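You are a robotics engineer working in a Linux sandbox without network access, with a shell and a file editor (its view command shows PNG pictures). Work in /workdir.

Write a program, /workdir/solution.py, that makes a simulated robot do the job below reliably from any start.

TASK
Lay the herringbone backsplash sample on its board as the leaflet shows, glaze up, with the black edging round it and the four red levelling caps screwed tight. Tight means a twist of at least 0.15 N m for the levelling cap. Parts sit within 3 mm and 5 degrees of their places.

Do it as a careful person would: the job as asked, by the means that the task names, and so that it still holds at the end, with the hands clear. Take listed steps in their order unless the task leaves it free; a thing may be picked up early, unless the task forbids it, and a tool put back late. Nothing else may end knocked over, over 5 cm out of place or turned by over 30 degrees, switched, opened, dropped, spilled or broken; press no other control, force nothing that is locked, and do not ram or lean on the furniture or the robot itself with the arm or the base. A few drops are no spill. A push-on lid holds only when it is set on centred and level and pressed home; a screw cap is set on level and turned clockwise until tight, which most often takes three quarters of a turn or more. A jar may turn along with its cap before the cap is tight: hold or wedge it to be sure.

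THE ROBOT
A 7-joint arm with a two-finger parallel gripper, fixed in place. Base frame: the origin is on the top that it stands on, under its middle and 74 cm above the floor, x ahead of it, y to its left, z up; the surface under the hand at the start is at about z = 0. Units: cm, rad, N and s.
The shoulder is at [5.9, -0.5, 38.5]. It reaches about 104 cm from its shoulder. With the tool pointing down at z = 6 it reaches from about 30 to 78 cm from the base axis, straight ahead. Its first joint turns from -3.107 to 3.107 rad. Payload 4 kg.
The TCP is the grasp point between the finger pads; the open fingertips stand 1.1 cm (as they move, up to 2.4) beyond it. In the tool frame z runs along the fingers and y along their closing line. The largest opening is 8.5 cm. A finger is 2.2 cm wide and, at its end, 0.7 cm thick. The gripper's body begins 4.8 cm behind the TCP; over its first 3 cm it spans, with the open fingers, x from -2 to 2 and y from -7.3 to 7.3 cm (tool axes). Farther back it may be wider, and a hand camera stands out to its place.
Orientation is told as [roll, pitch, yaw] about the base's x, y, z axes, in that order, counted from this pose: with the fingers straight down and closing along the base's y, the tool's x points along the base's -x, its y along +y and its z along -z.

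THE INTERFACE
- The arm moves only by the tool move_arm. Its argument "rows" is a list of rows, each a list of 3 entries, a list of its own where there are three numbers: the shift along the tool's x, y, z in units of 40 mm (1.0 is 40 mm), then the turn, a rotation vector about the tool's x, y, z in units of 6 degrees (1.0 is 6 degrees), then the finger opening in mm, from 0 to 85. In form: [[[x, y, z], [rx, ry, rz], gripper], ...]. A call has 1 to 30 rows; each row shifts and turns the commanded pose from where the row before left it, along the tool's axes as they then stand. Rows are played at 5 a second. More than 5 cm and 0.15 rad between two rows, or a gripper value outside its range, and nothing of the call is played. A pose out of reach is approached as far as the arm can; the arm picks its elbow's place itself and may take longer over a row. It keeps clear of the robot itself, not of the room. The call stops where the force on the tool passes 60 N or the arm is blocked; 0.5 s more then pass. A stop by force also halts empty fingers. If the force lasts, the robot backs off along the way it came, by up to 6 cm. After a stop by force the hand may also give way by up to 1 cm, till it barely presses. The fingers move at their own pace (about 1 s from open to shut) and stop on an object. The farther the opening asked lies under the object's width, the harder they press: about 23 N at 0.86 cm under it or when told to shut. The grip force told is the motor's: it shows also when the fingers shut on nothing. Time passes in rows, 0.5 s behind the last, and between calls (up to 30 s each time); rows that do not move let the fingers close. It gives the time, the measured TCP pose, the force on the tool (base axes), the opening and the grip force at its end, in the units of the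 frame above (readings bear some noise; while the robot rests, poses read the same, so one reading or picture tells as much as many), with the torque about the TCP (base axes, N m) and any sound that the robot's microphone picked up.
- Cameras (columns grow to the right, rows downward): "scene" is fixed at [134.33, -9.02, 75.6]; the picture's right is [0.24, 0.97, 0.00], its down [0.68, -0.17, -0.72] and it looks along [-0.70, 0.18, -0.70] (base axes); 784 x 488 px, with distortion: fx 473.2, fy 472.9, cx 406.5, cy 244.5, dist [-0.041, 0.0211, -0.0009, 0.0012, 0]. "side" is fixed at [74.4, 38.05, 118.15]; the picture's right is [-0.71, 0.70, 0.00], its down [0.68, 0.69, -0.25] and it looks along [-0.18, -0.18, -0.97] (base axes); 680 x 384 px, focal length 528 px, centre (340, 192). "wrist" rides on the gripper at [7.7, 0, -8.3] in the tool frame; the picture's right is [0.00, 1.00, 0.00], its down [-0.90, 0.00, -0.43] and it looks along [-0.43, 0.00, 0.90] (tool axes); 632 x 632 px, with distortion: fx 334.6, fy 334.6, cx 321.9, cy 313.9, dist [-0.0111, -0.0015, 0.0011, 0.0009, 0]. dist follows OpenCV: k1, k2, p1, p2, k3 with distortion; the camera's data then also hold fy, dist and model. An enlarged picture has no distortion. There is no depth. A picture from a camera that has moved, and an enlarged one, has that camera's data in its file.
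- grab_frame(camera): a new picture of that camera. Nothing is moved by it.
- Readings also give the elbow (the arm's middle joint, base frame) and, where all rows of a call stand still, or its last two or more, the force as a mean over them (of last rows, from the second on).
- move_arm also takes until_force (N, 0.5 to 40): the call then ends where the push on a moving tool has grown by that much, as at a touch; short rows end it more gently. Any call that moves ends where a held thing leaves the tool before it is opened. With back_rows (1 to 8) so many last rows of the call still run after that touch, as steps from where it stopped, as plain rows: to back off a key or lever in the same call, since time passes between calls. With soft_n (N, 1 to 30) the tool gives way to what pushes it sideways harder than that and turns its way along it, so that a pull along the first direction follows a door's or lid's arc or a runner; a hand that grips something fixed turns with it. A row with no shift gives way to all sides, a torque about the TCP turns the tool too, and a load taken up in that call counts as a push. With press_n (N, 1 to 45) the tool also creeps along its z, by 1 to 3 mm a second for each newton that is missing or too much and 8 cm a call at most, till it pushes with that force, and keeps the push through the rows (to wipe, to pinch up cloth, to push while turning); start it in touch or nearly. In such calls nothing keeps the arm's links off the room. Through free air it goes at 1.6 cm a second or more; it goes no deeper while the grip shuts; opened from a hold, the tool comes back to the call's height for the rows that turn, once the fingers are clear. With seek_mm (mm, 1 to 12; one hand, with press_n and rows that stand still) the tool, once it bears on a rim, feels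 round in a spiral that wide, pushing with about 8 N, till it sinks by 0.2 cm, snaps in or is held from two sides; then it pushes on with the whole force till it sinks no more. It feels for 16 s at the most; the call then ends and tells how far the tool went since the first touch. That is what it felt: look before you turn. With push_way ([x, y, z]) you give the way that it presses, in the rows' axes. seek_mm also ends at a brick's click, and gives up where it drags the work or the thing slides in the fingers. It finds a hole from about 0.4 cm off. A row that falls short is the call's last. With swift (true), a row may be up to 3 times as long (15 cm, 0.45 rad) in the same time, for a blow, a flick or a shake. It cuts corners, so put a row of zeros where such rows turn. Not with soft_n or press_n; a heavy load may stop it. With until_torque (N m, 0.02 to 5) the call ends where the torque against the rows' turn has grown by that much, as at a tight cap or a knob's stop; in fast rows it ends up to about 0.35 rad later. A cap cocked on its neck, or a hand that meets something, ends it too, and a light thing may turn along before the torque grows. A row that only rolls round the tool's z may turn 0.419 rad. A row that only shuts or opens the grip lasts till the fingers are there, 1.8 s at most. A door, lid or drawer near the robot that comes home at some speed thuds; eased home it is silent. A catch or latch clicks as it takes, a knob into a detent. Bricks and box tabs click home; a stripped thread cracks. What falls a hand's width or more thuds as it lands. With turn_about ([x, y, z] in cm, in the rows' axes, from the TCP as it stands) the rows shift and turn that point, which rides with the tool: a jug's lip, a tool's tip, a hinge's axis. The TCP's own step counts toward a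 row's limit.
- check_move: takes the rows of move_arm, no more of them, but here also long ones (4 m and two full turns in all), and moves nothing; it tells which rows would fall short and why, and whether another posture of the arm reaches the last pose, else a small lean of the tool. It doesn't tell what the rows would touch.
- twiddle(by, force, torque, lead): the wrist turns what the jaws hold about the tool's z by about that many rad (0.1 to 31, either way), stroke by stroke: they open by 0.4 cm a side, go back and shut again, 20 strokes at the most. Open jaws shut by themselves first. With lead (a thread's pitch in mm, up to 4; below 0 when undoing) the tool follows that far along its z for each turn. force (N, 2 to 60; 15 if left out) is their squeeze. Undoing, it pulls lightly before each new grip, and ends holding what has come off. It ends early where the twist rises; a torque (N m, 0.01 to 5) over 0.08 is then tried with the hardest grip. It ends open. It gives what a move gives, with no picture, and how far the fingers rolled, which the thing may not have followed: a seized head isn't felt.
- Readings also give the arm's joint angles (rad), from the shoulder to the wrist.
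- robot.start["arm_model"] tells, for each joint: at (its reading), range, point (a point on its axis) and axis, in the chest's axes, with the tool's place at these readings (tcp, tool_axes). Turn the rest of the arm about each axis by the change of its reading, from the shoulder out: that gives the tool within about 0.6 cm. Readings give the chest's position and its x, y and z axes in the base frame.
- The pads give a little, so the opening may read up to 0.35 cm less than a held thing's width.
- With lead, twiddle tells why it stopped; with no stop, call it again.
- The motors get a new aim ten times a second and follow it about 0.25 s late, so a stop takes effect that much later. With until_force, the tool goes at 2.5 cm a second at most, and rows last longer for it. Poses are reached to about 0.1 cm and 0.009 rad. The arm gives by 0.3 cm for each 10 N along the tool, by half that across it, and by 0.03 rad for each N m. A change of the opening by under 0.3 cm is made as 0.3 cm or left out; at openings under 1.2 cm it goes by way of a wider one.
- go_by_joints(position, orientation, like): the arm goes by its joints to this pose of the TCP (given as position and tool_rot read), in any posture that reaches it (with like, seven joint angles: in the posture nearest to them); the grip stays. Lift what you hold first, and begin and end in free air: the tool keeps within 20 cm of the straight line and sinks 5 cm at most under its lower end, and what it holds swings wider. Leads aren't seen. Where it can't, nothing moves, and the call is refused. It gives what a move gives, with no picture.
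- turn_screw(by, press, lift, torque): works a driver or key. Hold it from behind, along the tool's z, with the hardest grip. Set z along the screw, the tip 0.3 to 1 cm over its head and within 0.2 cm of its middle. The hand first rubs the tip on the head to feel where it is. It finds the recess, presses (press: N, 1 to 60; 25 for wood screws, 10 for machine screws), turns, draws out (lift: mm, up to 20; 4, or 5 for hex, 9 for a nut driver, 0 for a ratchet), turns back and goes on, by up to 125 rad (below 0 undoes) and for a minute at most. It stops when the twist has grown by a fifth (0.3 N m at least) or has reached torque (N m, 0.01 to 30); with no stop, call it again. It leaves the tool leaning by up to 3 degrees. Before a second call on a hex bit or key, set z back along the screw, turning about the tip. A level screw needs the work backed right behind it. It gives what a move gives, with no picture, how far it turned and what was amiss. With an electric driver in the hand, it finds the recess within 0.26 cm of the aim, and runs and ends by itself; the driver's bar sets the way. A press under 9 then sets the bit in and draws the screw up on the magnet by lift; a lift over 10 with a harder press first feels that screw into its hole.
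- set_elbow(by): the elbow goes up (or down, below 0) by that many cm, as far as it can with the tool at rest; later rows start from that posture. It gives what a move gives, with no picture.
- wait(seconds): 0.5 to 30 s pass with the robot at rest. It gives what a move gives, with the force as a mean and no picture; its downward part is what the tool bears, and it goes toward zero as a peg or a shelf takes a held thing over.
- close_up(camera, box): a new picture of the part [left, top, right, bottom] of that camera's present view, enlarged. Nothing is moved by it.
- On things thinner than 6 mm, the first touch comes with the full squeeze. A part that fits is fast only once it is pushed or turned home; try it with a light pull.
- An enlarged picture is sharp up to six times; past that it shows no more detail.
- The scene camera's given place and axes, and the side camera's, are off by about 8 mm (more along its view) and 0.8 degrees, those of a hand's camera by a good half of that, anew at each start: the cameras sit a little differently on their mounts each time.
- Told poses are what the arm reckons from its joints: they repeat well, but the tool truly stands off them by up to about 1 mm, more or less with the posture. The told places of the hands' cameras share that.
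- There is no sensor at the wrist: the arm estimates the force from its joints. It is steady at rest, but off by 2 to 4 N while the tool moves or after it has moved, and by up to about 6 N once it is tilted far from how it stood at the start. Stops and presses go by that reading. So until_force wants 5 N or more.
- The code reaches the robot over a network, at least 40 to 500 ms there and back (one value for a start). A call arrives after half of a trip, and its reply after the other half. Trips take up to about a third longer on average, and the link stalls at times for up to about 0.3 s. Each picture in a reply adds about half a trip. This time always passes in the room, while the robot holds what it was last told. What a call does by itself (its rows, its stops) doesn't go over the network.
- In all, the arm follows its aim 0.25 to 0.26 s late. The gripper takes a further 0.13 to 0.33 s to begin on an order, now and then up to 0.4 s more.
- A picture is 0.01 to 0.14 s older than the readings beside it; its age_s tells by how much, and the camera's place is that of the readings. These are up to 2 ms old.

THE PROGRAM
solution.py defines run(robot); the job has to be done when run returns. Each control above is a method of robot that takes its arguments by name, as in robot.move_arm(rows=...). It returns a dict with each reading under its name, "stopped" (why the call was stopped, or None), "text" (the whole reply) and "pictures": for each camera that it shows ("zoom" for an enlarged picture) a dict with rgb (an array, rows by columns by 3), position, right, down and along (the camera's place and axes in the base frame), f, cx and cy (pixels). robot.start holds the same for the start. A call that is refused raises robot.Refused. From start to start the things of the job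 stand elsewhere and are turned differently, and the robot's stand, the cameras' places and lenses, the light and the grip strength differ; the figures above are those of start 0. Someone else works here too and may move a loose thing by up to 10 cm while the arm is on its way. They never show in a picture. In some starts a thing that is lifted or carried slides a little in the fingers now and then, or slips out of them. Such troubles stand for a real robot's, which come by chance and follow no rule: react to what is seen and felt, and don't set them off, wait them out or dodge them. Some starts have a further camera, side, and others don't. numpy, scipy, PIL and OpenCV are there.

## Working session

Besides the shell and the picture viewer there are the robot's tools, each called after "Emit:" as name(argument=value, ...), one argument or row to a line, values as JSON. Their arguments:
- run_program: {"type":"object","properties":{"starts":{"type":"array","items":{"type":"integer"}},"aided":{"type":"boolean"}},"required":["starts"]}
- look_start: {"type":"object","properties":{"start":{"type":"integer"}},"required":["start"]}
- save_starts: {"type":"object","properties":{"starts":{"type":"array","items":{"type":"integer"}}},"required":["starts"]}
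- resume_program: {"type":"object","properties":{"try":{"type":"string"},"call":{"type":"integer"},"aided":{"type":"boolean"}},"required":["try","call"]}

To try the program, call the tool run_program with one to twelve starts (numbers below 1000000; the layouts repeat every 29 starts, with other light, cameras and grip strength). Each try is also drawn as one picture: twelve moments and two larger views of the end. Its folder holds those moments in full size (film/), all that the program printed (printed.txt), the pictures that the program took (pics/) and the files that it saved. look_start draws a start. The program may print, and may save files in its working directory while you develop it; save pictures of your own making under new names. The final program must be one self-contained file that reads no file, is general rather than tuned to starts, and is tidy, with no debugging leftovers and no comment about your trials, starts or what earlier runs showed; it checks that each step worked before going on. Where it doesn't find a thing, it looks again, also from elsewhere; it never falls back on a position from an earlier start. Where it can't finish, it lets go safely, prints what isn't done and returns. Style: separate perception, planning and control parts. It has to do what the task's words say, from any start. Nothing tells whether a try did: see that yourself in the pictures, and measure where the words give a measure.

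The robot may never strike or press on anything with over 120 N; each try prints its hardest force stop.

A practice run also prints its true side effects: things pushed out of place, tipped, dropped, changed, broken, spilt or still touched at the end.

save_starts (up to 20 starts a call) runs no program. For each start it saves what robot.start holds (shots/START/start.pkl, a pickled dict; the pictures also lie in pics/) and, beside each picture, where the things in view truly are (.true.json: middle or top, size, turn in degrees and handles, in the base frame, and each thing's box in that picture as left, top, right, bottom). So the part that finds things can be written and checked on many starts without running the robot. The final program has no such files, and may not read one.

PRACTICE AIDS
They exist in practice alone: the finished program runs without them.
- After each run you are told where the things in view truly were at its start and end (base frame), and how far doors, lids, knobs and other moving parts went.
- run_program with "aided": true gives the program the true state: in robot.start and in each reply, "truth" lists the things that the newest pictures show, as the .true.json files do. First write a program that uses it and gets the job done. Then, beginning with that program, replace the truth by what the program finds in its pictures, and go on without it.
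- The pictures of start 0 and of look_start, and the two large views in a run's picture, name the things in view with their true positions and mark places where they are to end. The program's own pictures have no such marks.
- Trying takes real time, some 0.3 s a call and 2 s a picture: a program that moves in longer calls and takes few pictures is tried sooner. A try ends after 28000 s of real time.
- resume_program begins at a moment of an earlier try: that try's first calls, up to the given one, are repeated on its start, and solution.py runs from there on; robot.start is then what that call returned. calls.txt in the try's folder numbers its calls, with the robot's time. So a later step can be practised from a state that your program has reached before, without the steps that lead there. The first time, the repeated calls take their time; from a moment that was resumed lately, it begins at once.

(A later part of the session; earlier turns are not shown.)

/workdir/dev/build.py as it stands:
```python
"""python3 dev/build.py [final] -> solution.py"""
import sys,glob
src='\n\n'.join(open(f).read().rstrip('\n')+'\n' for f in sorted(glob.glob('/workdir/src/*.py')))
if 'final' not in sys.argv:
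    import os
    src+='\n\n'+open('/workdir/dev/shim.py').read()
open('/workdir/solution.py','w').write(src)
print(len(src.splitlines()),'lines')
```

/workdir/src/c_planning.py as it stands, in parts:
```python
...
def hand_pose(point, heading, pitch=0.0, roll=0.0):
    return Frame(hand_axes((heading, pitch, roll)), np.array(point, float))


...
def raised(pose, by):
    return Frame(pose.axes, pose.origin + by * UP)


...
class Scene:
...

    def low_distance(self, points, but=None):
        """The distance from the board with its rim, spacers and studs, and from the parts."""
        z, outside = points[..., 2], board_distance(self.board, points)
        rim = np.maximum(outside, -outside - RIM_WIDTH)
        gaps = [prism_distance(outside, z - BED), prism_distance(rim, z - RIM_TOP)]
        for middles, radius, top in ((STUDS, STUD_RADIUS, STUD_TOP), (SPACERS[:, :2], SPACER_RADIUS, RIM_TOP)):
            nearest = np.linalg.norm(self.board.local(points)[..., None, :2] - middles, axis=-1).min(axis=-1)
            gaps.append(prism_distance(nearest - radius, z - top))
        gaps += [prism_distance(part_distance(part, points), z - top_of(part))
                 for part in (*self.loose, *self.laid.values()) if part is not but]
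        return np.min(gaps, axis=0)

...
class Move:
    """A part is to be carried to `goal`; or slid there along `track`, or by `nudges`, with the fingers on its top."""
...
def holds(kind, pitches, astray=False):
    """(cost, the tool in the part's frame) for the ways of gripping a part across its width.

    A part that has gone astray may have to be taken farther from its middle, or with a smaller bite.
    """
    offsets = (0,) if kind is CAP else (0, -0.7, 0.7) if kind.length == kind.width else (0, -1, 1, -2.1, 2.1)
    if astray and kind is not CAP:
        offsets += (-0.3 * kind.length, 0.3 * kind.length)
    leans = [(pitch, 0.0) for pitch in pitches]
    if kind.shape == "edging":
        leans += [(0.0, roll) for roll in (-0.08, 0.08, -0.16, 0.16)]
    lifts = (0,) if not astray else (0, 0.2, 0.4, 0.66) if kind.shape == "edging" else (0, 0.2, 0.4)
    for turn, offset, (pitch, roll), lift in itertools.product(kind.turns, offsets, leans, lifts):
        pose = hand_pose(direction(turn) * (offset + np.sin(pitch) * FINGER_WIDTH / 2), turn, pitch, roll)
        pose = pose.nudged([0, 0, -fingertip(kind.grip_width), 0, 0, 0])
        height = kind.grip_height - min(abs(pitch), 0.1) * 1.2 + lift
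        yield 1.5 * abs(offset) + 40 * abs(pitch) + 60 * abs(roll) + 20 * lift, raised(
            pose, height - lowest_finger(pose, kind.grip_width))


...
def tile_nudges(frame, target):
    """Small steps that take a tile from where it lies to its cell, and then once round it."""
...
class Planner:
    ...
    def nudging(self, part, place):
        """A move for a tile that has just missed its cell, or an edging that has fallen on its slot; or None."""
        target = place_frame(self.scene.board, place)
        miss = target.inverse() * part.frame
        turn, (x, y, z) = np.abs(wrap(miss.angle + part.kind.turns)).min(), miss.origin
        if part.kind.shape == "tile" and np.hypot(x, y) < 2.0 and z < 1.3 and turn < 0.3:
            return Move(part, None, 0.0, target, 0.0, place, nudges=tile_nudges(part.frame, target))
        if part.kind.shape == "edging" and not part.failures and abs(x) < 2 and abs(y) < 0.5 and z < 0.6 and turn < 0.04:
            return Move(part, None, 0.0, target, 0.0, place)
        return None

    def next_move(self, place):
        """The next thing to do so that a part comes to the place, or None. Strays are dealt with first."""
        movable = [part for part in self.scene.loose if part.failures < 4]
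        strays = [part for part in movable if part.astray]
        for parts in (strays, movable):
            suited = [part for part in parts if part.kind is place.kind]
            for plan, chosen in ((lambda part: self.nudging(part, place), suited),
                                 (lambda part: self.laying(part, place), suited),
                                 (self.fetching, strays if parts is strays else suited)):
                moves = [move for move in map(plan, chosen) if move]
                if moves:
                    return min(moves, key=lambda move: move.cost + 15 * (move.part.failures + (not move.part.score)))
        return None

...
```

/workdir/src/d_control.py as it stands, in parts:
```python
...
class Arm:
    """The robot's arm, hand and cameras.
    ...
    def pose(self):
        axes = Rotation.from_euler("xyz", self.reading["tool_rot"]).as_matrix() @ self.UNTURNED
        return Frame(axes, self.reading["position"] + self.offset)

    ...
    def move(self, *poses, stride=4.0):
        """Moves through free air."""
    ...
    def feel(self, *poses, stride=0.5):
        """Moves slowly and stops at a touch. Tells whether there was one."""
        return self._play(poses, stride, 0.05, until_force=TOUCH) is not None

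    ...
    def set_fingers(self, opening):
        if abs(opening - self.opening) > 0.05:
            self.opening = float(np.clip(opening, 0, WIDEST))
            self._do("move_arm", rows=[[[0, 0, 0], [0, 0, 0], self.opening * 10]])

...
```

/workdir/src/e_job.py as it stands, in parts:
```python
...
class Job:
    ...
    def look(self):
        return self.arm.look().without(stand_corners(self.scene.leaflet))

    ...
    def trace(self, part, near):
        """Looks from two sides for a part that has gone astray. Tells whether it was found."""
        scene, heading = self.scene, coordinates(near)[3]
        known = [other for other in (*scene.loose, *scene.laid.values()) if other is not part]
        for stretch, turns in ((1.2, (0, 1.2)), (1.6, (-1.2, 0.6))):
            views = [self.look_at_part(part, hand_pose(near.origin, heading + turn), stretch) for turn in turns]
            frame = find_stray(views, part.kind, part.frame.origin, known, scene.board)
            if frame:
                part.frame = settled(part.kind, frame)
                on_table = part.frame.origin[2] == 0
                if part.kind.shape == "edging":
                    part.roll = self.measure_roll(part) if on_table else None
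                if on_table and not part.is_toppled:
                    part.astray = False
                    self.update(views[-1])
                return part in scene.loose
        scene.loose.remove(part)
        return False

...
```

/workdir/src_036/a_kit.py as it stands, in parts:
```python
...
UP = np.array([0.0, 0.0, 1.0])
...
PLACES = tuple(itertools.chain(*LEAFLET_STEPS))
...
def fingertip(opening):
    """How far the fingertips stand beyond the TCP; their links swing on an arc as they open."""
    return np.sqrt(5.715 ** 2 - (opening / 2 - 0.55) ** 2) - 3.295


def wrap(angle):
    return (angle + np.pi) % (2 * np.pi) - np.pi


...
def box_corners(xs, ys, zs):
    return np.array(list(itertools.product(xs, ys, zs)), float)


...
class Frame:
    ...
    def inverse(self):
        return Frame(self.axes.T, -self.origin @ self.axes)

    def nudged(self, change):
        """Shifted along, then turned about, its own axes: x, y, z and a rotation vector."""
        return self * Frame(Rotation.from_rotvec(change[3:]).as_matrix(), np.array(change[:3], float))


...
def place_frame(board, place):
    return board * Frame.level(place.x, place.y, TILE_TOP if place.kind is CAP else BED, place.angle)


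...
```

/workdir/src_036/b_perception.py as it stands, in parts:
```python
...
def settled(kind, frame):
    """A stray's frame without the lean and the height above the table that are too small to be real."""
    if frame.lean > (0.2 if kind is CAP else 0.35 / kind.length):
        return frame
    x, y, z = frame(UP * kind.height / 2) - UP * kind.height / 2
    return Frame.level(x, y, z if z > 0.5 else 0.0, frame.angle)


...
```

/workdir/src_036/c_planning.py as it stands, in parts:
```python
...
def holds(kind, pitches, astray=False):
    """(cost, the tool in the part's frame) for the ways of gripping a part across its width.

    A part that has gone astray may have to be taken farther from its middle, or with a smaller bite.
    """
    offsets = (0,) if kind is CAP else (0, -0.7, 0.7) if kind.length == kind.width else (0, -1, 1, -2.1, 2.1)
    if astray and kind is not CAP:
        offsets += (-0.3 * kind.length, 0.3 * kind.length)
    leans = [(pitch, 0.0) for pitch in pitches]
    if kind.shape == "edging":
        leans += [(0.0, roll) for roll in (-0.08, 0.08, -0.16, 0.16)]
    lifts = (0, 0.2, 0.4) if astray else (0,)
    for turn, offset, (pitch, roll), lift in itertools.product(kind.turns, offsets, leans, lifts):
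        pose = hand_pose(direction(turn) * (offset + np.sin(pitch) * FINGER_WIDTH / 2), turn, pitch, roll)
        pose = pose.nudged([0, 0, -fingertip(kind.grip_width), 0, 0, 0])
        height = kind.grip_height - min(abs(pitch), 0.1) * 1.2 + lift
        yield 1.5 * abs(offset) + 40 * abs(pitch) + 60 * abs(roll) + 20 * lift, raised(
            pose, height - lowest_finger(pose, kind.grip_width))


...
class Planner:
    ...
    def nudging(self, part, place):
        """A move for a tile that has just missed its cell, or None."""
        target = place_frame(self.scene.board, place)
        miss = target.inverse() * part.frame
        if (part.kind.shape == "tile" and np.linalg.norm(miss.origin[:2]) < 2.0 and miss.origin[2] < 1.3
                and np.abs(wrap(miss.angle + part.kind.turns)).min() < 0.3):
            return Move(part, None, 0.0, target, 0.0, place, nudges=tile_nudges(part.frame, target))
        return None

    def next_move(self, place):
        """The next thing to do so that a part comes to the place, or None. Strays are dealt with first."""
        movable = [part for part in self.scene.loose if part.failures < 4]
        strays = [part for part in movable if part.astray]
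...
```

Emit:
resume_program(
  try="019_start2908",
  call=290,
)

```text
start 2908: the program ran to its end; ended at 955 s after 234 calls; force stops 0; side effects: none; picture: runs/050_start2908/film.png
truly, at the start (base frame, cm): tile sample board middle [45.8, -11.6, 2.1], turned 45.0 degrees; white half tile middle [90.9, 18.8, 0.5], turned -135.0 degrees; white tile middle [40.2, -40.2, 0.5], turned 55.0 degrees; white tile middle [7.8, -46.7, 0.5], turned 166.0 degrees; white tile middle [32.5, -35.1, 0.5], turned 24.0 degrees; white tile middle [27.3, -46.7, 0.5], turned 147.0 degrees; white half tile middle [64.5, 0.8, 0.5], turned 48.0 degrees; green tile middle [28.3, -27.1, 0.5], turned 47.0 degrees; green half tile middle [56.5, 8.1, 0.5], turned 33.0 degrees; green tile middle [13.9, -35.4, 0.5], turned -117.0 degrees; green tile middle [20.9, -18.5, 0.5], turned 115.0 degrees; green half tile middle [71.2, -10.9, 0.5], turned -171.0 degrees; green tile middle [2.9, -26.2, 0.5], turned -5.0 degrees; short black edging middle [76.4, 10.0, 0.8], turned 46.0 degrees; short black edging middle [76.7, 14.3, 0.8], turned 45.0 degrees; long black edging middle [75.5, 21.9, 0.8], turned 42.0 degrees
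truly, at the end (base frame, cm): tile sample board middle [45.8, -11.6, 2.1], turned 45.0 degrees; white half tile middle [40.7, -6.4, 2.1], turned 135.0 degrees; white tile middle [54.1, -4.7, 2.1], turned 135.0 degrees; white tile middle [54.1, -12.3, 2.1], turned 135.0 degrees; white tile middle [38.8, -12.2, 2.1], turned -46.0 degrees; white tile middle [38.8, -19.8, 2.1], turned 134.0 degrees; white half tile middle [52.1, -18.0, 2.1], turned 44.0 degrees; green tile middle [46.4, -16.1, 2.1], turned -136.0 degrees; green half tile middle [33.1, -14.0, 2.1], turned -44.0 degrees; green tile middle [46.3, -23.7, 2.1], turned 45.0 degrees; green tile middle [46.5, -8.4, 2.1], turned -135.0 degrees; green half tile middle [59.8, -10.4, 2.1], turned 134.0 degrees; green tile middle [46.5, -0.8, 2.1], turned 45.0 degrees; short black edging middle [36.1, -22.2, 2.4], turned 45.0 degrees; short black edging middle [56.6, -1.9, 2.3], turned -138.0 degrees; long black edging middle [38.2, -3.8, 2.4], turned 135.0 degrees
Stopped: short edging at (14.4, 0.2) on the board: the part does not sit in its place
Not done: short edging at (14.4, 0.2) on the board
Not done: levelling cap at (-8.1, 5.4) on the board
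Not done: levelling cap at (8.1, 5.4) on the board
Not done: levelling cap at (-8.1, -5.4) on the board
Not done: levelling cap at (8.1, -5.4) on the board
```

```bash
cd /workdir && python3 dev/brief.py -a 050_start2908; n=$(grep -n "> lay.*(14.4" runs/050_start2908/log.txt | head -1 | cut -d: -f1); tail -n +$n runs/050_start2908/log.txt | grep -v "fit_\|#.*pic\|^ *#.*w8\.[45]" | cut -c1-170 | sed -n 12,95p
```

```text
== 050_start2908 t954 -0.00 -0.00 -0.02 SWEEP 
#30 t591 long edging at (0.0, 11.8): L PUTBACK !#48[staged drop] TRACE#48 stray (38.69 -4.00 1.56|43.0 lean0.005) 0.099 0.499 NUDGE#61 0.499 -0.02 -0.02 
#79 t690 short edging at (-14.4, 0.2): L 0.239 0.229 NUDGE#101 0.219 -0.02 -0.04 
#125 t764 short edging at (14.4, 0.2): L PUTBACK !#144[staged drop] TRACE#144 stray (56.58 -1.63 2.85|134.0 lean0.052) M !#154[the part did not lie between the fingers as it should] TRACE#154 stray (56.62 -1.92 1.91|134.2 lean0.032) M !#165[the part did not lie between the fingers as it should] TRACE#165 stray (56.69 -1.97 2.09|134.4 lean0.027) M !#176[the part did not lie between the fingers as it should] TRACE#176 stray (56.58 -1.89 2.23|134.5 lean0.005) M !#187[the part did not lie between the fingers as it should] TRACE#187 stray (56.70 -1.66 2.85|133.6 lean0.081) SWEEP TRACE#211 stray (56.49 -1.73 1.98|134.5) -0.11 -0.10 !#224[the part does not sit in its place] !#224[short edging at (14.4, 0.2) on the board: the part does not sit in its]
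 = measure -> True 
 = next_move  -> LAY short edging(76.83 14.18 -0.00|134.4) hold<0.00 0.00 2.77 h-3.14 p-0.00 r0.00> o2.8 -> (56.59 -1.98 1.60|134.6) c1.7 
 > carry  LAY short edging(76.83 14.18 -0.00|134.4) hold<0.00 0.00 2.77 h-3.14 p-0.00 r0.00> o2.8 -> (56.59 -1.98 1.60|134.6) c1.7
  > pick  LAY short edging(76.83 14.18 -0.00|134.4) hold<0.00 0.00 2.77 h-3.14 p-0.00 r0.00> o2.8 -> (56.59 -1.98 1.60|134.6) c1.7
   #136 move_ t785 <76.83 14.16 7.84 h-0.80 p-0.00 r0.00> F[-1.7, 0.9, -0.6] M0.09 w2.83 q3 0.02 q7 -0.99  
   #137 move_ t788 <76.87 14.17 2.75 h-0.80 p-0.00 r0.00> F[-0.1, -0.1, -1.0] M0.19 w2.83 q3 0.02 q7 -0.99  
   #138 move_ t790 <76.88 14.18 2.77 h-0.80 p-0.00 r0.00> F[-0.1, 0.0, -1.0] M0.21 w1.40 q3 0.02 q7 -0.99  
  #139 move_ t791 <76.86 14.17 7.93 h-0.80 p-0.00 r0.00> F[0.4, 0.6, -1.3] M0.12 w1.40 q3 0.02 q7 -0.99  
  #140 move_ t794 <56.65 -1.88 7.92 h-0.79 p-0.01 r-0.00> F[0.2, 1.5, -1.6] M0.11 w1.40 q3 -0.03 q7 -0.78  
  #141 move_ t796 <56.68 -1.87 7.91 h-0.79 p-0.00 r-0.00> F[0.1, 1.5, -0.8] M0.11 w2.91 q3 -0.03 q7 -0.78  
  DROP at <56.68 -1.87 7.91 h-0.79 p-0.00 r-0.00>
  #142 move_ t798 <56.60 -1.97 10.36 h-0.79 p-0.00 r0.00> F[1.2, 1.4, -2.6] M0.00 w2.91 q3 -0.03 q7 -0.78  
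  #143 move_ t799 <56.62 -1.97 10.37 h-0.79 p-0.00 r0.00> F[1.7, 1.6, -2.4] M-0.01 w0.00 q3 -0.03 q7 -0.78  
  > put_back  short edging(76.83 14.18 -0.00|134.4)
   #144 move_ t801 <56.62 -1.97 10.37 h-0.79 p-0.00 r0.00> F[1.7, 1.6, -2.5] M-0.02 w2.21 q3 -0.03 q7 -0.78  
 ! carry staged drop
 > trace  short edging(56.62 -1.96 1.60|0.0)* <56.59 -1.98 10.37 h-0.79 p-0.00 r-0.00>
  #145 move_ t802 <57.86 -3.19 24.34 h-0.79 p0.00 r0.00> F[-0.9, 0.0, -0.3] M0.01 w2.21 q3 -0.03 q7 -0.74  
  = find_stray  -> (56.58 -1.63 2.85|134.0 lean0.052) 
 = trace -> True 
 = next_move  -> SHIFT short edging(56.58 -1.63 2.85|134.0 lean0.052)* hold<0.00 0.00 2.77 h-3.14 p-0.00 r0.00> o3.1 -> (62.58 2.37 0.00|134.0) c58.0 
 > carry  SHIFT short edging(56.58 -1.63 2.85|134.0 lean0.052)* hold<0.00 0.00 2.77 h-3.14 p-0.00 r0.00> o3.1 -> (62.58 2.37 0.00|134.0) c58.0
  > pick  SHIFT short edging(56.58 -1.63 2.85|134.0 lean0.052)* hold<0.00 0.00 2.77 h-3.14 p-0.00 r0.00> o3.1 -> (62.58 2.37 0.00|134.0) c58.0
   #151 move_ t813 <56.69 -1.75 9.15 h-0.80 p-0.05 r0.00> F[-0.4, 2.2, 0.7] M0.16 w3.16 q3 -0.02 q7 -0.72  
   #152 move_ t816 <56.64 -1.73 5.64 h-0.80 p-0.05 r0.00> F[0.8, 1.2, -0.7] M0.17 w3.16 q3 -0.04 q7 -0.74  
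   #153 move_ t817 <56.65 -1.75 5.72 h-0.80 p-0.05 r0.00> F[-0.5, 0.9, 0.6] M0.16 w0.11 q3 -0.04 q7 -0.74  
   #154 move_ t819 <56.65 -1.73 5.63 h-0.80 p-0.05 r0.00> F[-0.1, 0.0, -0.8] M0.24 w3.11 q3 -0.04 q7 -0.74  
  ! pick the part did not lie between the fingers as it should
 ! carry the part did not lie between the fingers as it should
 > trace  short edging(56.58 -1.63 2.85|134.0 lean0.052)* <56.69 -1.74 5.61 h-0.80 p-0.05 r-0.00>
  #155 move_ t820 <56.68 -1.68 8.32 h-0.80 p-0.05 r-0.00> F[-1.8, 1.6, -0.2] M0.03 w3.11 q3 -0.04 q7 -0.74  
  #156 move_ t822 <57.75 -2.88 25.60 h-0.80 p-0.00 r0.00> F[-0.4, 1.2, -0.9] M0.12 w3.11 q3 -0.01 q7 -0.75  
  = find_stray  -> (56.62 -1.92 1.91|134.2 lean0.032) 
 = trace -> True 
 = next_move  -> SHIFT short edging(56.62 -1.92 1.91|134.2 lean0.032)* hold<0.00 0.00 3.17 h-3.14 p-0.00 r0.00> o3.1 -> (62.62 2.08 0.00|134.2) c68.0 
 > carry  SHIFT short edging(56.62 -1.92 1.91|134.2 lean0.032)* hold<0.00 0.00 3.17 h-3.14 p-0.00 r0.00> o3.1 -> (62.62 2.08 0.00|134.2) c68.0
  > pick  SHIFT short edging(56.62 -1.92 1.91|134.2 lean0.032)* hold<0.00 0.00 3.17 h-3.14 p-0.00 r0.00> o3.1 -> (62.62 2.08 0.00|134.2) c68.0
   #162 move_ t833 <56.72 -2.06 8.62 h-0.80 p-0.03 r-0.00> F[1.8, 0.2, -0.4] M0.14 w3.08 q3 0.01 q7 -0.72  
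   #163 move_ t835 <56.67 -2.01 5.12 h-0.80 p-0.03 r-0.00> F[-0.6, 0.3, -0.3] M0.26 w3.08 q3 0.01 q7 -0.71  
   #164 move_ t836 <56.71 -2.09 5.30 h-0.80 p-0.02 r-0.01> F[-3.4, -0.9, 3.4] M0.14 w0.87 q3 0.02 q7 -0.72  
   #165 move_ t839 <56.71 -2.09 5.29 h-0.80 p-0.02 r-0.01> F[-2.0, -0.1, -1.2] M0.15 w3.11 q3 0.02 q7 -0.71  
  ! pick the part did not lie between the fingers as it should
 ! carry the part did not lie between the fingers as it should
 > trace  short edging(56.62 -1.92 1.91|134.2 lean0.032)* <56.69 -1.99 5.07 h-0.80 p-0.03 r-0.00>
  #166 move_ t840 <56.72 -1.94 7.58 h-0.80 p-0.02 r-0.01> F[-1.5, 2.2, -1.5] M0.05 w3.11 q3 0.02 q7 -0.72  
  #167 move_ t842 <57.77 -3.05 24.48 h-0.80 p0.00 r-0.00> F[-0.9, 1.4, -0.3] M0.21 w3.11 q3 0.05 q7 -0.72  
  = find_stray  -> (56.69 -1.97 2.09|134.4 lean0.027) 
 = trace -> True 
 = next_move  -> SHIFT short edging(56.69 -1.97 2.09|134.4 lean0.027)* hold<1.00 -0.19 2.87 h-3.14 p-0.00 r-0.08> o3.1 -> (62.69 2.03 0.00|134.4) c64.3 
 > carry  SHIFT short edging(56.69 -1.97 2.09|134.4 lean0.027)* hold<1.00 -0.19 2.87 h-3.14 p-0.00 r-0.08> o3.1 -> (62.69 2.03 0.00|134.4) c64.3
  > pick  SHIFT short edging(56.69 -1.97 2.09|134.4 lean0.027)* hold<1.00 -0.19 2.87 h-3.14 p-0.00 r-0.08> o3.1 -> (62.69 2.03 0.00|134.4) c64.3
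   #173 move_ t854 <56.18 -1.21 8.26 h-0.80 p-0.03 r-0.08> F[-1.3, 1.5, -2.2] M0.22 w3.11 q3 0.08 q7 -0.75  
   #174 move_ t856 <56.17 -1.24 5.04 h-0.80 p-0.03 r-0.08> F[1.1, 2.5, -0.5] M0.22 w3.11 q3 0.08 q7 -0.75  
   #175 move_ t858 <56.11 -1.29 5.09 h-0.80 p-0.03 r-0.08> F[-0.6, 1.1, 2.0] M0.15 w1.15 q3 0.08 q7 -0.75  
   #176 move_ t859 <56.20 -1.17 4.95 h-0.80 p-0.03 r-0.08> F[-0.1, 2.8, -0.7] M0.16 w3.16 q3 0.08 q7 -0.75  
  ! pick the part did not lie between the fingers as it should
 ! carry the part did not lie between the fingers as it should
 > trace  short edging(56.69 -1.97 2.09|134.4 lean0.027)* <56.18 -1.18 4.99 h-0.80 p-0.03 r-0.08>
  #177 move_ t861 <56.24 -1.21 7.72 h-0.80 p-0.03 r-0.08> F[-0.5, 2.0, -1.7] M0.10 w3.16 q3 0.09 q7 -0.75  
  #178 move_ t863 <57.90 -3.09 24.65 h-0.80 p0.00 r-0.00> F[-1.9, -0.2, -0.3] M0.14 w3.16 q3 0.09 q7 -0.69  
  = find_stray  -> (56.58 -1.89 2.23|134.5 lean0.005) 
 = trace -> True 
 = next_move  -> SHIFT short edging(56.58 -1.90 2.23|134.5)* hold<0.00 0.00 2.97 h-3.14 p-0.00 r0.00> o3.1 -> (62.58 2.10 0.00|134.5) c63.2 
 > carry  SHIFT short edging(56.58 -1.90 2.23|134.5)* hold<0.00 0.00 2.97 h-3.14 p-0.00 r0.00> o3.1 -> (62.58 2.10 0.00|134.5) c63.2
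  > pick  SHIFT short edging(56.58 -1.90 2.23|134.5)* hold<0.00 0.00 2.97 h-3.14 p-0.00 r0.00> o3.1 -> (62.58 2.10 0.00|134.5) c63.2
   #184 move_ t874 <56.68 -1.86 8.02 h-0.80 p0.00 r0.00> F[1.4, 1.6, -0.5] M0.15 w3.11 q3 0.11 q7 -0.64  
   #185 move_ t876 <56.70 -1.85 5.16 h-0.80 p0.00 r0.00> F[-1.0, 0.2, -0.5] M0.25 w3.11 q3 0.08 q7 -0.66  
   #186 move_ t878 <56.54 -1.96 5.27 h-0.80 p-0.00 r-0.00> F[-2.3, -0.7, 2.7] M0.23 w0.92 q3 0.08 q7 -0.66  
   #187 move_ t880 <56.53 -1.95 5.26 h-0.80 p0.00 r-0.01> F[0.2, 0.6, -1.2] M0.18 w3.08 q3 0.08 q7 -0.66  
  ! pick the part did not lie between the fingers as it should
 ! carry the part did not lie between the fingers as it should
 > trace  short edging(56.58 -1.90 2.23|134.5)* <56.58 -1.90 5.19 h-0.79 p-0.00 r0.00>
  #188 move_ t881 <56.63 -1.92 7.47 h-0.80 p0.00 r-0.01> F[-0.8, 2.8, -0.2] M0.11 w3.08 q3 0.09 q7 -0.66  
  #189 move_ t883 <57.71 -3.01 24.88 h-0.80 p0.00 r0.00> F[-0.2, 1.1, 0.7] M0.05 w3.08 q3 0.13 q7 -0.67  
  = find_stray  -> (56.70 -1.66 2.85|133.6 lean0.081) 
 = trace -> True 
 = next_move  -> None 
 > search  short edging
  > sweep  0
  = sweep -> [9] 
  > take_stock 
      short edging(56.70 -1.66 2.85|133.6 lean0.081)* 1.00
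      levelling cap(57.35 17.03 -0.00|0.0) 5.42
      levelling cap(75.69 -1.13 -0.00|0.0) 5.00
```

```bash
cd /workdir; python3 - <<'E'
p='src/c_planning.py'; s=open(p).read()
def rep(a,b):
    global s
    assert s.count(a)==1,(s.count(a),a); s=s.replace(a,b)
rep('''    def low_distance(self''','''    def slot_under(self, part):
        """The free place that an edging lies along, in it or on it; or None."""
        for place in PLACES:
            miss = place_frame(self.board, place).inverse() * part.frame
            if (part.kind.shape == "edging" and place.kind is part.kind and place not in self.laid
                    and np.all(np.abs([*miss.origin[:2], np.sin(miss.angle)]) < (2.5, 0.6, 0.05))):
                return place
        return None

    def low_distance(self''')
old=s[s.index('        turn, (x, y, z) = np.abs(wrap(miss.angle'):s.index('    def next_move(self')]
rep(old,'''        if (part.kind.shape == "tile" and np.linalg.norm(miss.origin[:2]) < 2.0 and miss.origin[2] < 1.3
                and np.abs(wrap(miss.angle + part.kind.turns)).min() < 0.3):
            return Move(part, None, 0.0, target, 0.0, place, nudges=tile_nudges(part.frame, target))
        if self.scene.slot_under(part) is place and not part.failures:
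            return Move(part, None, 0.0, target, 0.0, place)
        return None

''')
open(p,'w').write(s)
p='src/e_job.py'; s=open(p).read()
rep('''                part.frame = settled(part.kind, frame)
                on_table''','''                part.frame = settled(part.kind, frame)
                slot = scene.slot_under(part)
                if slot:
                    part.frame = place_frame(scene.board, slot)
                on_table''')
open(p,'w').write(s)
E
sed -n 432,436p runs/050_start2908/calls.txt; grep -n " 80[0-3]\.[0-9] s" runs/050_start2908/calls.txt; echo '{"base": "019_start2908", "laid": 14, "upto": 15, "strays": [[56.6,-2.0,134]], "faults": {}, "rolls": [], "attempts": 20}' > dev/scenario.json; python3 dev/build.py
```

```text
432 791.4 s move_arm
433 794.2 s move_arm
434 795.5 s move_arm
435 796.8 s wait
436 797.6 s move_arm
438:438 800.7 s move_arm
439:439 802.5 s move_arm
2461 lines
```

Emit:
resume_program(
  try="050_start2908",
  call=439,
  aided=true,
)

```text
start 2908: the program ran to its end; ended at 1155 s after 191 calls; force stops 0; side effects: none; picture: runs/051_start2908/film.png
truly, at the start (base frame, cm): tile sample board middle [45.8, -11.6, 2.1], turned 45.0 degrees; white half tile middle [90.9, 18.8, 0.5], turned -135.0 degrees; white tile middle [40.2, -40.2, 0.5], turned 55.0 degrees; white tile middle [7.8, -46.7, 0.5], turned 166.0 degrees; white tile middle [32.5, -35.1, 0.5], turned 24.0 degrees; white tile middle [27.3, -46.7, 0.5], turned 147.0 degrees; white half tile middle [64.5, 0.8, 0.5], turned 48.0 degrees; green tile middle [28.3, -27.1, 0.5], turned 47.0 degrees; green half tile middle [56.5, 8.1, 0.5], turned 33.0 degrees; green tile middle [13.9, -35.4, 0.5], turned -117.0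 degrees; green tile middle [20.9, -18.5, 0.5], turned 115.0 degrees; green half tile middle [71.2, -10.9, 0.5], turned -171.0 degrees; green tile middle [2.9, -26.2, 0.5], turned -5.0 degrees; short black edging middle [76.4, 10.0, 0.8], turned 46.0 degrees; short black edging middle [76.7, 14.3, 0.8], turned 45.0 degrees; long black edging middle [75.5, 21.9, 0.8], turned 42.0 degrees
truly, at the end (base frame, cm): tile sample board middle [45.8, -11.6, 2.1], turned 45.0 degrees; white half tile middle [40.7, -6.4, 2.1], turned 135.0 degrees; white tile middle [54.1, -4.7, 2.1], turned 135.0 degrees; white tile middle [54.1, -12.3, 2.1], turned 135.0 degrees; white tile middle [38.8, -12.2, 2.1], turned -46.0 degrees; white tile middle [38.8, -19.8, 2.1], turned 134.0 degrees; white half tile middle [52.1, -18.0, 2.1], turned 44.0 degrees; green tile middle [46.4, -16.1, 2.1], turned -136.0 degrees; green half tile middle [33.1, -14.0, 2.1], turned -44.0 degrees; green tile middle [46.3, -23.7, 2.1], turned 45.0 degrees; green tile middle [46.5, -8.4, 2.1], turned -135.0 degrees; green half tile middle [59.8, -10.4, 2.1], turned 134.0 degrees; green tile middle [46.5, -0.8, 2.1], turned 45.0 degrees; short black edging middle [36.1, -22.2, 2.4], turned 45.0 degrees; short black edging middle [56.6, -2.0, 2.3], turned -138.0 degrees; long black edging middle [38.2, -3.8, 2.4], turned 135.0 degrees
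Stopped: short edging at (14.4, 0.2) on the board: no part was found that could be brought there
Not done: short edging at (14.4, 0.2) on the board
Not done: levelling cap at (-8.1, 5.4) on the board
Not done: levelling cap at (8.1, 5.4) on the board
Not done: levelling cap at (-8.1, -5.4) on the board
Not done: levelling cap at (8.1, -5.4) on the board
```

```bash
cd /workdir && r=$(ls runs | tail -1); python3 dev/brief.py -a $r; n=$(grep -n "> carry" runs/$r/log.txt | head -1 | cut -d: -f1); tail -n +$n runs/$r/log.txt | grep -v "fit_\|#.*pic\|^ *#.*w8\.[45]\|truth\|> pick\|> hover\|> carry" | cut -c1-170 | head -40
```

```text
== 051_start2908 t1154 0.007 0.014 -0.02 SWEEP 
#30 t853 short edging at (14.4, 0.2): TRACE#30 stray (56.81 -1.76 2.86|132.7 lean0.138) 0.093 -0.13 NUDGE#43 -0.14 -0.11 -0.11 !#56[the part does not sit in its place] TRACE#56 stray (56.63 -1.69 2.82|133.8 lean0.071) M !#68[the part did not lie between the fingers as it should] TRACE#68 stray (56.69 -2.00 2.03|134.2 lean0.036) M !#80[the part did not lie between the fingers as it should] TRACE#80 stray (56.69 -1.92 2.00|134.3 lean0.030) M !#91[the part did not lie between the fingers as it should] TRACE#91 stray (56.37 -2.28 2.04|134.2 lean0.027) SWEEP TRACE#114 stray (56.43 -1.75 1.97|135.0 lean0.030) -0.12 -0.11 !#126[the part does not sit in its place] TRACE#126 stray (56.51 -1.78 1.92|134.7 lean0.016) M !#137[the part did not lie between the fingers as it should] TRACE#137 stray (56.69 -1.90 2.09|134.4 lean0.014) M !#149[the part did not lie between the fingers as it should] TRACE#1
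   #65 move_ t927 <56.60 -1.99 8.52 h-0.79 p0.00 r-0.01> F[1.2, 0.6, -0.5] M0.17 w3.11 q3 0.35 q7 -0.40  
   #66 move_ t929 <56.61 -1.96 5.08 h-0.79 p0.00 r-0.01> F[1.4, 1.2, -1.2] M0.25 w3.11 q3 0.31 q7 -0.38  
   #67 move_ t931 <56.62 -2.03 5.24 h-0.79 p0.00 r-0.01> F[-0.1, 0.5, 2.1] M0.18 w0.95 q3 0.32 q7 -0.38  
   #68 move_ t933 <56.63 -2.04 5.04 h-0.79 p-0.01 r-0.00> F[1.2, 0.9, 0.1] M0.18 w3.08 q3 0.31 q7 -0.38  
  ! pick the part did not lie between the fingers as it should
 ! carry the part did not lie between the fingers as it should
 > trace  short edging(56.64 -2.01 1.60|134.6)* <56.64 -2.01 5.03 h-0.79 p-0.00 r-0.00>
  #69 move_ t934 <56.62 -1.98 7.51 h-0.79 p-0.01 r-0.00> F[1.3, 2.3, 0.0] M-0.07 w3.08 q3 0.33 q7 -0.39  
  #70 move_ t936 <57.77 -3.09 24.22 h-0.79 p-0.00 r0.00> F[-0.4, 2.2, 0.9] M0.11 w3.08 q3 0.43 q7 -0.48  
  #71 set_e t938 <57.77 -3.11 24.23 h-0.79 p-0.00 r0.00> F[-0.1, 1.4, 1.2] M0.11 w3.08 q3 0.28 q7 -0.56  
  = find_stray  -> (56.69 -2.00 2.03|134.2 lean0.036) 
 = trace -> True 
 = next_move  -> SHIFT short edging(56.64 -2.01 1.60|134.6)* hold<1.00 -0.00 3.43 h-3.14 p-0.00 r0.00> o3.1 -> (62.64 1.99 0.00|134.6) c73.1 
   #77 move_ t950 <55.91 -1.25 8.45 h-0.80 p-0.01 r0.00> F[0.8, 1.0, -2.3] M-0.04 w3.08 q3 0.24 q7 -0.50  
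   #78 move_ t952 <55.97 -1.25 4.98 h-0.80 p-0.01 r0.00> F[-0.7, 2.5, 0.0] M0.21 w3.08 q3 0.21 q7 -0.49  
   #79 move_ t954 <55.91 -1.38 5.09 h-0.80 p-0.01 r-0.01> F[-1.8, 0.8, 2.6] M0.17 w1.15 q3 0.22 q7 -0.49  
   #80 move_ t955 <55.90 -1.25 4.96 h-0.80 p-0.00 r0.00> F[1.3, 2.2, 0.4] M0.21 w3.08 q3 0.21 q7 -0.48  
  ! pick the part did not lie between the fingers as it should
 ! carry the part did not lie between the fingers as it should
 > trace  short edging(56.64 -2.01 1.60|134.6)* <55.94 -1.30 5.03 h-0.79 p-0.00 r-0.00>
  #81 move_ t956 <55.93 -1.23 7.46 h-0.80 p-0.00 r0.00> F[-0.9, 1.8, -1.5] M-0.03 w3.08 q3 0.23 q7 -0.50  
  #82 move_ t958 <57.82 -3.14 24.28 h-0.80 p-0.00 r0.00> F[0.6, 1.1, 0.4] M0.09 w3.08 q3 0.32 q7 -0.55  
  = find_stray  -> (56.69 -1.92 2.00|134.3 lean0.030) 
 = trace -> True 
 = next_move  -> SHIFT short edging(56.64 -2.01 1.60|134.6)* hold<2.10 -0.00 3.43 h-3.14 p-0.00 r0.00> o3.1 -> (62.64 1.99 0.00|134.6) c77.3 
   #88 move_ t970 <55.13 -0.46 8.48 h-0.79 p-0.01 r0.00> F[-1.1, 0.2, -0.4] M0.26 w3.11 q3 0.25 q7 -0.48  
   #89 move_ t972 <55.11 -0.41 4.97 h-0.79 p-0.01 r0.00> F[-1.9, 0.9, 0.4] M0.21 w3.11 q3 0.23 q7 -0.47  
   #90 move_ t973 <55.08 -0.50 5.20 h-0.79 p-0.01 r-0.00> F[-4.2, 2.3, 4.5] M0.03 w1.04 q3 0.23 q7 -0.47  
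   #91 move_ t975 <55.18 -0.46 4.98 h-0.79 p-0.01 r-0.00> F[-2.9, 2.5, 0.1] M0.11 w3.16 q3 0.23 q7 -0.47  
  ! pick the part did not lie between the fingers as it should
 ! carry the part did not lie between the fingers as it should
 > trace  short edging(56.64 -2.01 1.60|134.6)* <55.17 -0.51 5.03 h-0.79 p-0.00 r-0.00>
  #92 move_ t976 <55.15 -0.42 7.51 h-0.79 p-0.00 r-0.00> F[1.4, 2.0, -0.2] M0.02 w3.16 q3 0.25 q7 -0.48  
  #93 move_ t978 <57.75 -3.13 24.31 h-0.79 p-0.01 r-0.00> F[0.4, 1.2, 0.0] M0.07 w3.16 q3 0.34 q7 -0.53  
  = find_stray  -> (56.37 -2.28 2.04|134.2 lean0.027) 
 = trace -> True 
 = next_move  -> None 
 > search  short edging
  > sweep  0
  = sweep -> [9] 
```

```bash
cd /workdir; cat > dev/extra.py <<'E'
class _Proxy:
    def __init__(s,r,start): s._r=r; s.start=start
    def __getattr__(s,k): return getattr(s._r,k)
def run(robot):
    g=robot.grab_frame(camera='wrist')
    arm=Arm(_Proxy(robot,{**robot.start,'pictures':g['pictures']})); arm.opening=2.2
    arm._learn_mount=lambda v:None
    def state():
        tr=robot.grab_frame(camera='wrist')['truth']; tr=tr['things'] if isinstance(tr,dict) else tr
        t=min((t for t in tr if 'short' in t['name']),key=lambda t:np.linalg.norm(np.array(t['centre'][:2])-arm.pose.origin[:2]))
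        return t['tilt'],t['foot_top_z']
    h=np.radians(134.6-180); c=np.array([56.64,-2.01,0]); inward=np.array([45.8,-11.6,0])-c
    side=np.sign(hand_pose(c,h).axes[:,1]@inward); print('inward is tool y',side)
    for roll in (0.2,0.35,0.5):
      for sgn in (1,-1):
        p=hand_pose(c+2.55*UP,h,0,sgn*roll).nudged([0,0,-fingertip(1.5),0,0,0])
        tips=p(box_corners((0,),(side*0.75,-side*0.75),(fingertip(1.5),)))[:,2]
        if tips[0]<tips[1]: continue
        arm.move(raised(p,3)); arm.set_fingers(2.3); arm.look(); arm.feel(raised(p,1),raised(p,-0.3),stride=0.3)
        t=arm.pose(box_corners((0,),(side*1.15,-side*1.15),(fingertip(2.3),)))[:,2]
        arm.set_fingers(0); w=arm.width; s=state(); arm.feel(raised(arm.aim,2),stride=0.5)
        print('roll',roll,'tips',t.round(2),'w',w,s,'lifted w',arm.width,state())
        if arm.width>0.8: return
        arm.move(raised(arm.aim,2))
E
python3 dev/build.py
```

```text
2461 lines
```

Emit:
resume_program(
  try="050_start2908",
  call=439,
  aided=true,
)

```text
start 2908: the program ran to its end; ended at 813 s after 9 calls; force stops 0; side effects: tl edge1 is still touched; picture: runs/052_start2908/film.png
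truly, at the start (base frame, cm): tile sample board middle [45.8, -11.6, 2.1], turned 45.0 degrees; white half tile middle [90.9, 18.8, 0.5], turned -135.0 degrees; white tile middle [40.2, -40.2, 0.5], turned 55.0 degrees; white tile middle [7.8, -46.7, 0.5], turned 166.0 degrees; white tile middle [32.5, -35.1, 0.5], turned 24.0 degrees; white tile middle [27.3, -46.7, 0.5], turned 147.0 degrees; white half tile middle [64.5, 0.8, 0.5], turned 48.0 degrees; green tile middle [28.3, -27.1, 0.5], turned 47.0 degrees; green half tile middle [56.5, 8.1, 0.5], turned 33.0 degrees; green tile middle [13.9, -35.4, 0.5], turned -117.0 degrees; green tile middle [20.9, -18.5, 0.5], turned 115.0 degrees; green half tile middle [71.2, -10.9, 0.5], turned -171.0 degrees; green tile middle [2.9, -26.2, 0.5], turned -5.0 degrees; short black edging middle [76.4, 10.0, 0.8], turned 46.0 degrees; short black edging middle [76.7, 14.3, 0.8], turned 45.0 degrees; long black edging middle [75.5, 21.9, 0.8], turned 42.0 degrees
truly, at the end (base frame, cm): tile sample board middle [45.8, -11.6, 2.1], turned 45.0 degrees; white half tile middle [40.7, -6.4, 2.1], turned 135.0 degrees; white tile middle [54.1, -4.7, 2.1], turned 135.0 degrees; white tile middle [54.1, -12.3, 2.1], turned 135.0 degrees; white tile middle [38.8, -12.2, 2.1], turned -46.0 degrees; white tile middle [38.8, -19.8, 2.1], turned 134.0 degrees; white half tile middle [52.1, -18.0, 2.1], turned 44.0 degrees; green tile middle [46.4, -16.1, 2.1], turned -136.0 degrees; green half tile middle [33.1, -14.0, 2.1], turned -44.0 degrees; green tile middle [46.3, -23.7, 2.1], turned 45.0 degrees; green tile middle [46.5, -8.4, 2.1], turned -135.0 degrees; green half tile middle [59.8, -10.4, 2.1], turned 134.0 degrees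; green tile middle [46.5, -0.8, 2.1], turned 45.0 degrees; short black edging middle [36.1, -22.3, 2.4], turned 45.0 degrees; short black edging middle [56.6, -1.9, 4.2], turned 44.0 degrees; long black edging middle [38.2, -3.8, 2.4], turned 135.0 degrees
inward is tool y 1.0
roll 0.2 tips [2.73 2.27] w 1.43 (80, [1.6, 3.2]) lifted w 1.43 (80, [3.4, 5.1])
```

```bash
cd /workdir; python3 - <<'E'
p='src/c_planning.py'; s=open(p).read()
a='''    lifts = (0,) if not astray else (0, 0.2, 0.4, 0.66) if kind.shape == "edging" else (0, 0.2, 0.4)
'''
assert a in s
s=s.replace(a,"    lifts = (0, 0.2, 0.4) if astray else (0,)\n"); open(p,'w').write(s)
E
cp dev/extra_drop.py dev/extra.py; python3 dev/build.py
```

```text
2461 lines
```

Emit:
resume_program(
  try="050_start2908",
  call=439,
)

```text
start 2908: the program ran to its end; ended at 1157 s after 191 calls; force stops 0; side effects: none; picture: runs/053_start2908/film.png
truly, at the start (base frame, cm): tile sample board middle [45.8, -11.6, 2.1], turned 45.0 degrees; white half tile middle [90.9, 18.8, 0.5], turned -135.0 degrees; white tile middle [40.2, -40.2, 0.5], turned 55.0 degrees; white tile middle [7.8, -46.7, 0.5], turned 166.0 degrees; white tile middle [32.5, -35.1, 0.5], turned 24.0 degrees; white tile middle [27.3, -46.7, 0.5], turned 147.0 degrees; white half tile middle [64.5, 0.8, 0.5], turned 48.0 degrees; green tile middle [28.3, -27.1, 0.5], turned 47.0 degrees; green half tile middle [56.5, 8.1, 0.5], turned 33.0 degrees; green tile middle [13.9, -35.4, 0.5], turned -117.0 degrees; green tile middle [20.9, -18.5, 0.5], turned 115.0 degrees; green half tile middle [71.2, -10.9, 0.5], turned -171.0 degrees; green tile middle [2.9, -26.2, 0.5], turned -5.0 degrees; short black edging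 middle [76.4, 10.0, 0.8], turned 46.0 degrees; short black edging middle [76.7, 14.3, 0.8], turned 45.0 degrees; long black edging middle [75.5, 21.9, 0.8], turned 42.0 degrees
truly, at the end (base frame, cm): tile sample board middle [45.8, -11.6, 2.1], turned 45.0 degrees; white half tile middle [40.7, -6.4, 2.1], turned 135.0 degrees; white tile middle [54.1, -4.7, 2.1], turned 135.0 degrees; white tile middle [54.1, -12.3, 2.1], turned 135.0 degrees; white tile middle [38.8, -12.2, 2.1], turned -46.0 degrees; white tile middle [38.8, -19.8, 2.1], turned 134.0 degrees; white half tile middle [52.1, -18.0, 2.1], turned 44.0 degrees; green tile middle [46.4, -16.1, 2.1], turned -136.0 degrees; green half tile middle [33.1, -14.0, 2.1], turned -44.0 degrees; green tile middle [46.3, -23.7, 2.1], turned 45.0 degrees; green tile middle [46.5, -8.4, 2.1], turned -135.0 degrees; green half tile middle [59.8, -10.4, 2.1], turned 134.0 degrees; green tile middle [46.5, -0.8, 2.1], turned 45.0 degrees; short black edging middle [36.1, -22.2, 2.4], turned 45.0 degrees; short black edging middle [56.5, -2.1, 2.3], turned -135.0 degrees; long black edging middle [38.2, -3.8, 2.4], turned 135.0 degrees
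Stopped: short edging at (14.4, 0.2) on the board: no part was found that could be brought there
Not done: short edging at (14.4, 0.2) on the board
Not done: levelling cap at (-8.1, 5.4) on the board
Not done: levelling cap at (8.1, 5.4) on the board
Not done: levelling cap at (-8.1, -5.4) on the board
Not done: levelling cap at (8.1, -5.4) on the board
```

```bash
cd /workdir && r=$(ls runs | tail -1); python3 dev/brief.py -a $r; grep -h "next_move\|= measure_roll" runs/$r/log.txt | cut -c1-170
```

```text
== 053_start2908 t1157 -0.00 -0.00 0.010 SWEEP 
#31 t852 short edging at (14.4, 0.2): TRACE#31 stray (56.80 -1.80 2.78|132.9 lean0.129) 0.098 -0.14 NUDGE#44 -0.13 -0.13 -0.13 !#58[the part does not sit in its place] TRACE#58 stray (56.69 -1.92 2.08|134.5 lean0.018) M !#70[the part did not lie between the fingers as it should] TRACE#70 stray (56.67 -1.98 2.40|134.6 lean0.004) M !#82[the part did not lie between the fingers as it should] TRACE#82 stray (56.83 -2.12 3.15|134.4 lean0.065) M !#93[the part did not lie between the fingers as it should] TRACE#93 stray (56.63 -1.91 2.06|134.5 lean0.015) SWEEP TRACE#116 stray (56.44 -1.76 2.01|134.9 lean0.019) -0.10 -0.10 !#127[the part does not sit in its place] TRACE#127 stray (56.52 -1.76 1.97|134.7 lean0.013) M !#138[the part did not lie between the fingers as it should] TRACE#138 stray (56.68 -1.90 1.98|134.2 lean0.029) M !#150[the part did not lie between the fingers as it should] TRACE#1
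 = next_move  -> LAY short edging(56.65 -2.01 1.60|134.6)* holdNone o0.0 -> (56.65 -2.01 1.60|134.6) c0.0 
 = next_move  -> SHIFT short edging(56.64 -2.05 1.60|134.6)* hold<2.10 -0.39 3.36 h-3.14 p-0.00 r-0.16> o3.1 -> (62.64 1.95 0.00|134.6) c78.8 [1.3s]
 = next_move  -> SHIFT short edging(56.64 -2.05 1.60|134.6)* hold<2.10 -0.39 3.36 h-3.14 p-0.00 r-0.16> o3.1 -> (62.64 1.95 0.00|134.6) c80.8 [1.4s]
 = next_move  -> SHIFT short edging(56.64 -2.05 1.60|134.6)* hold<-0.00 -0.39 3.36 h-3.14 p-0.00 r-0.16> o3.1 -> (62.64 1.95 0.00|134.6) c78.9 [1.3s]
 = next_move  -> None 
 = next_move  -> LAY short edging(56.64 -2.05 1.60|134.6)* holdNone o0.0 -> (56.64 -2.05 1.60|134.6) c0.0 
 = next_move  -> SHIFT short edging(56.64 -2.05 1.60|134.6)* hold<2.10 -0.39 3.36 h-3.14 p-0.00 r-0.16> o3.1 -> (62.64 1.95 0.00|134.6) c78.8 [1.3s]
 = next_move  -> SHIFT short edging(56.64 -2.05 1.60|134.6)* hold<2.10 -0.39 3.36 h-3.14 p-0.00 r-0.16> o3.1 -> (62.64 1.95 0.00|134.6) c80.8 [1.7s]
 = next_move  -> SHIFT short edging(56.64 -2.05 1.60|134.6)* hold<-0.00 -0.39 3.36 h-3.14 p-0.00 r-0.16> o3.1 -> (62.64 1.95 0.00|134.6) c78.9 [1.4s]
 = next_move  -> None 
```

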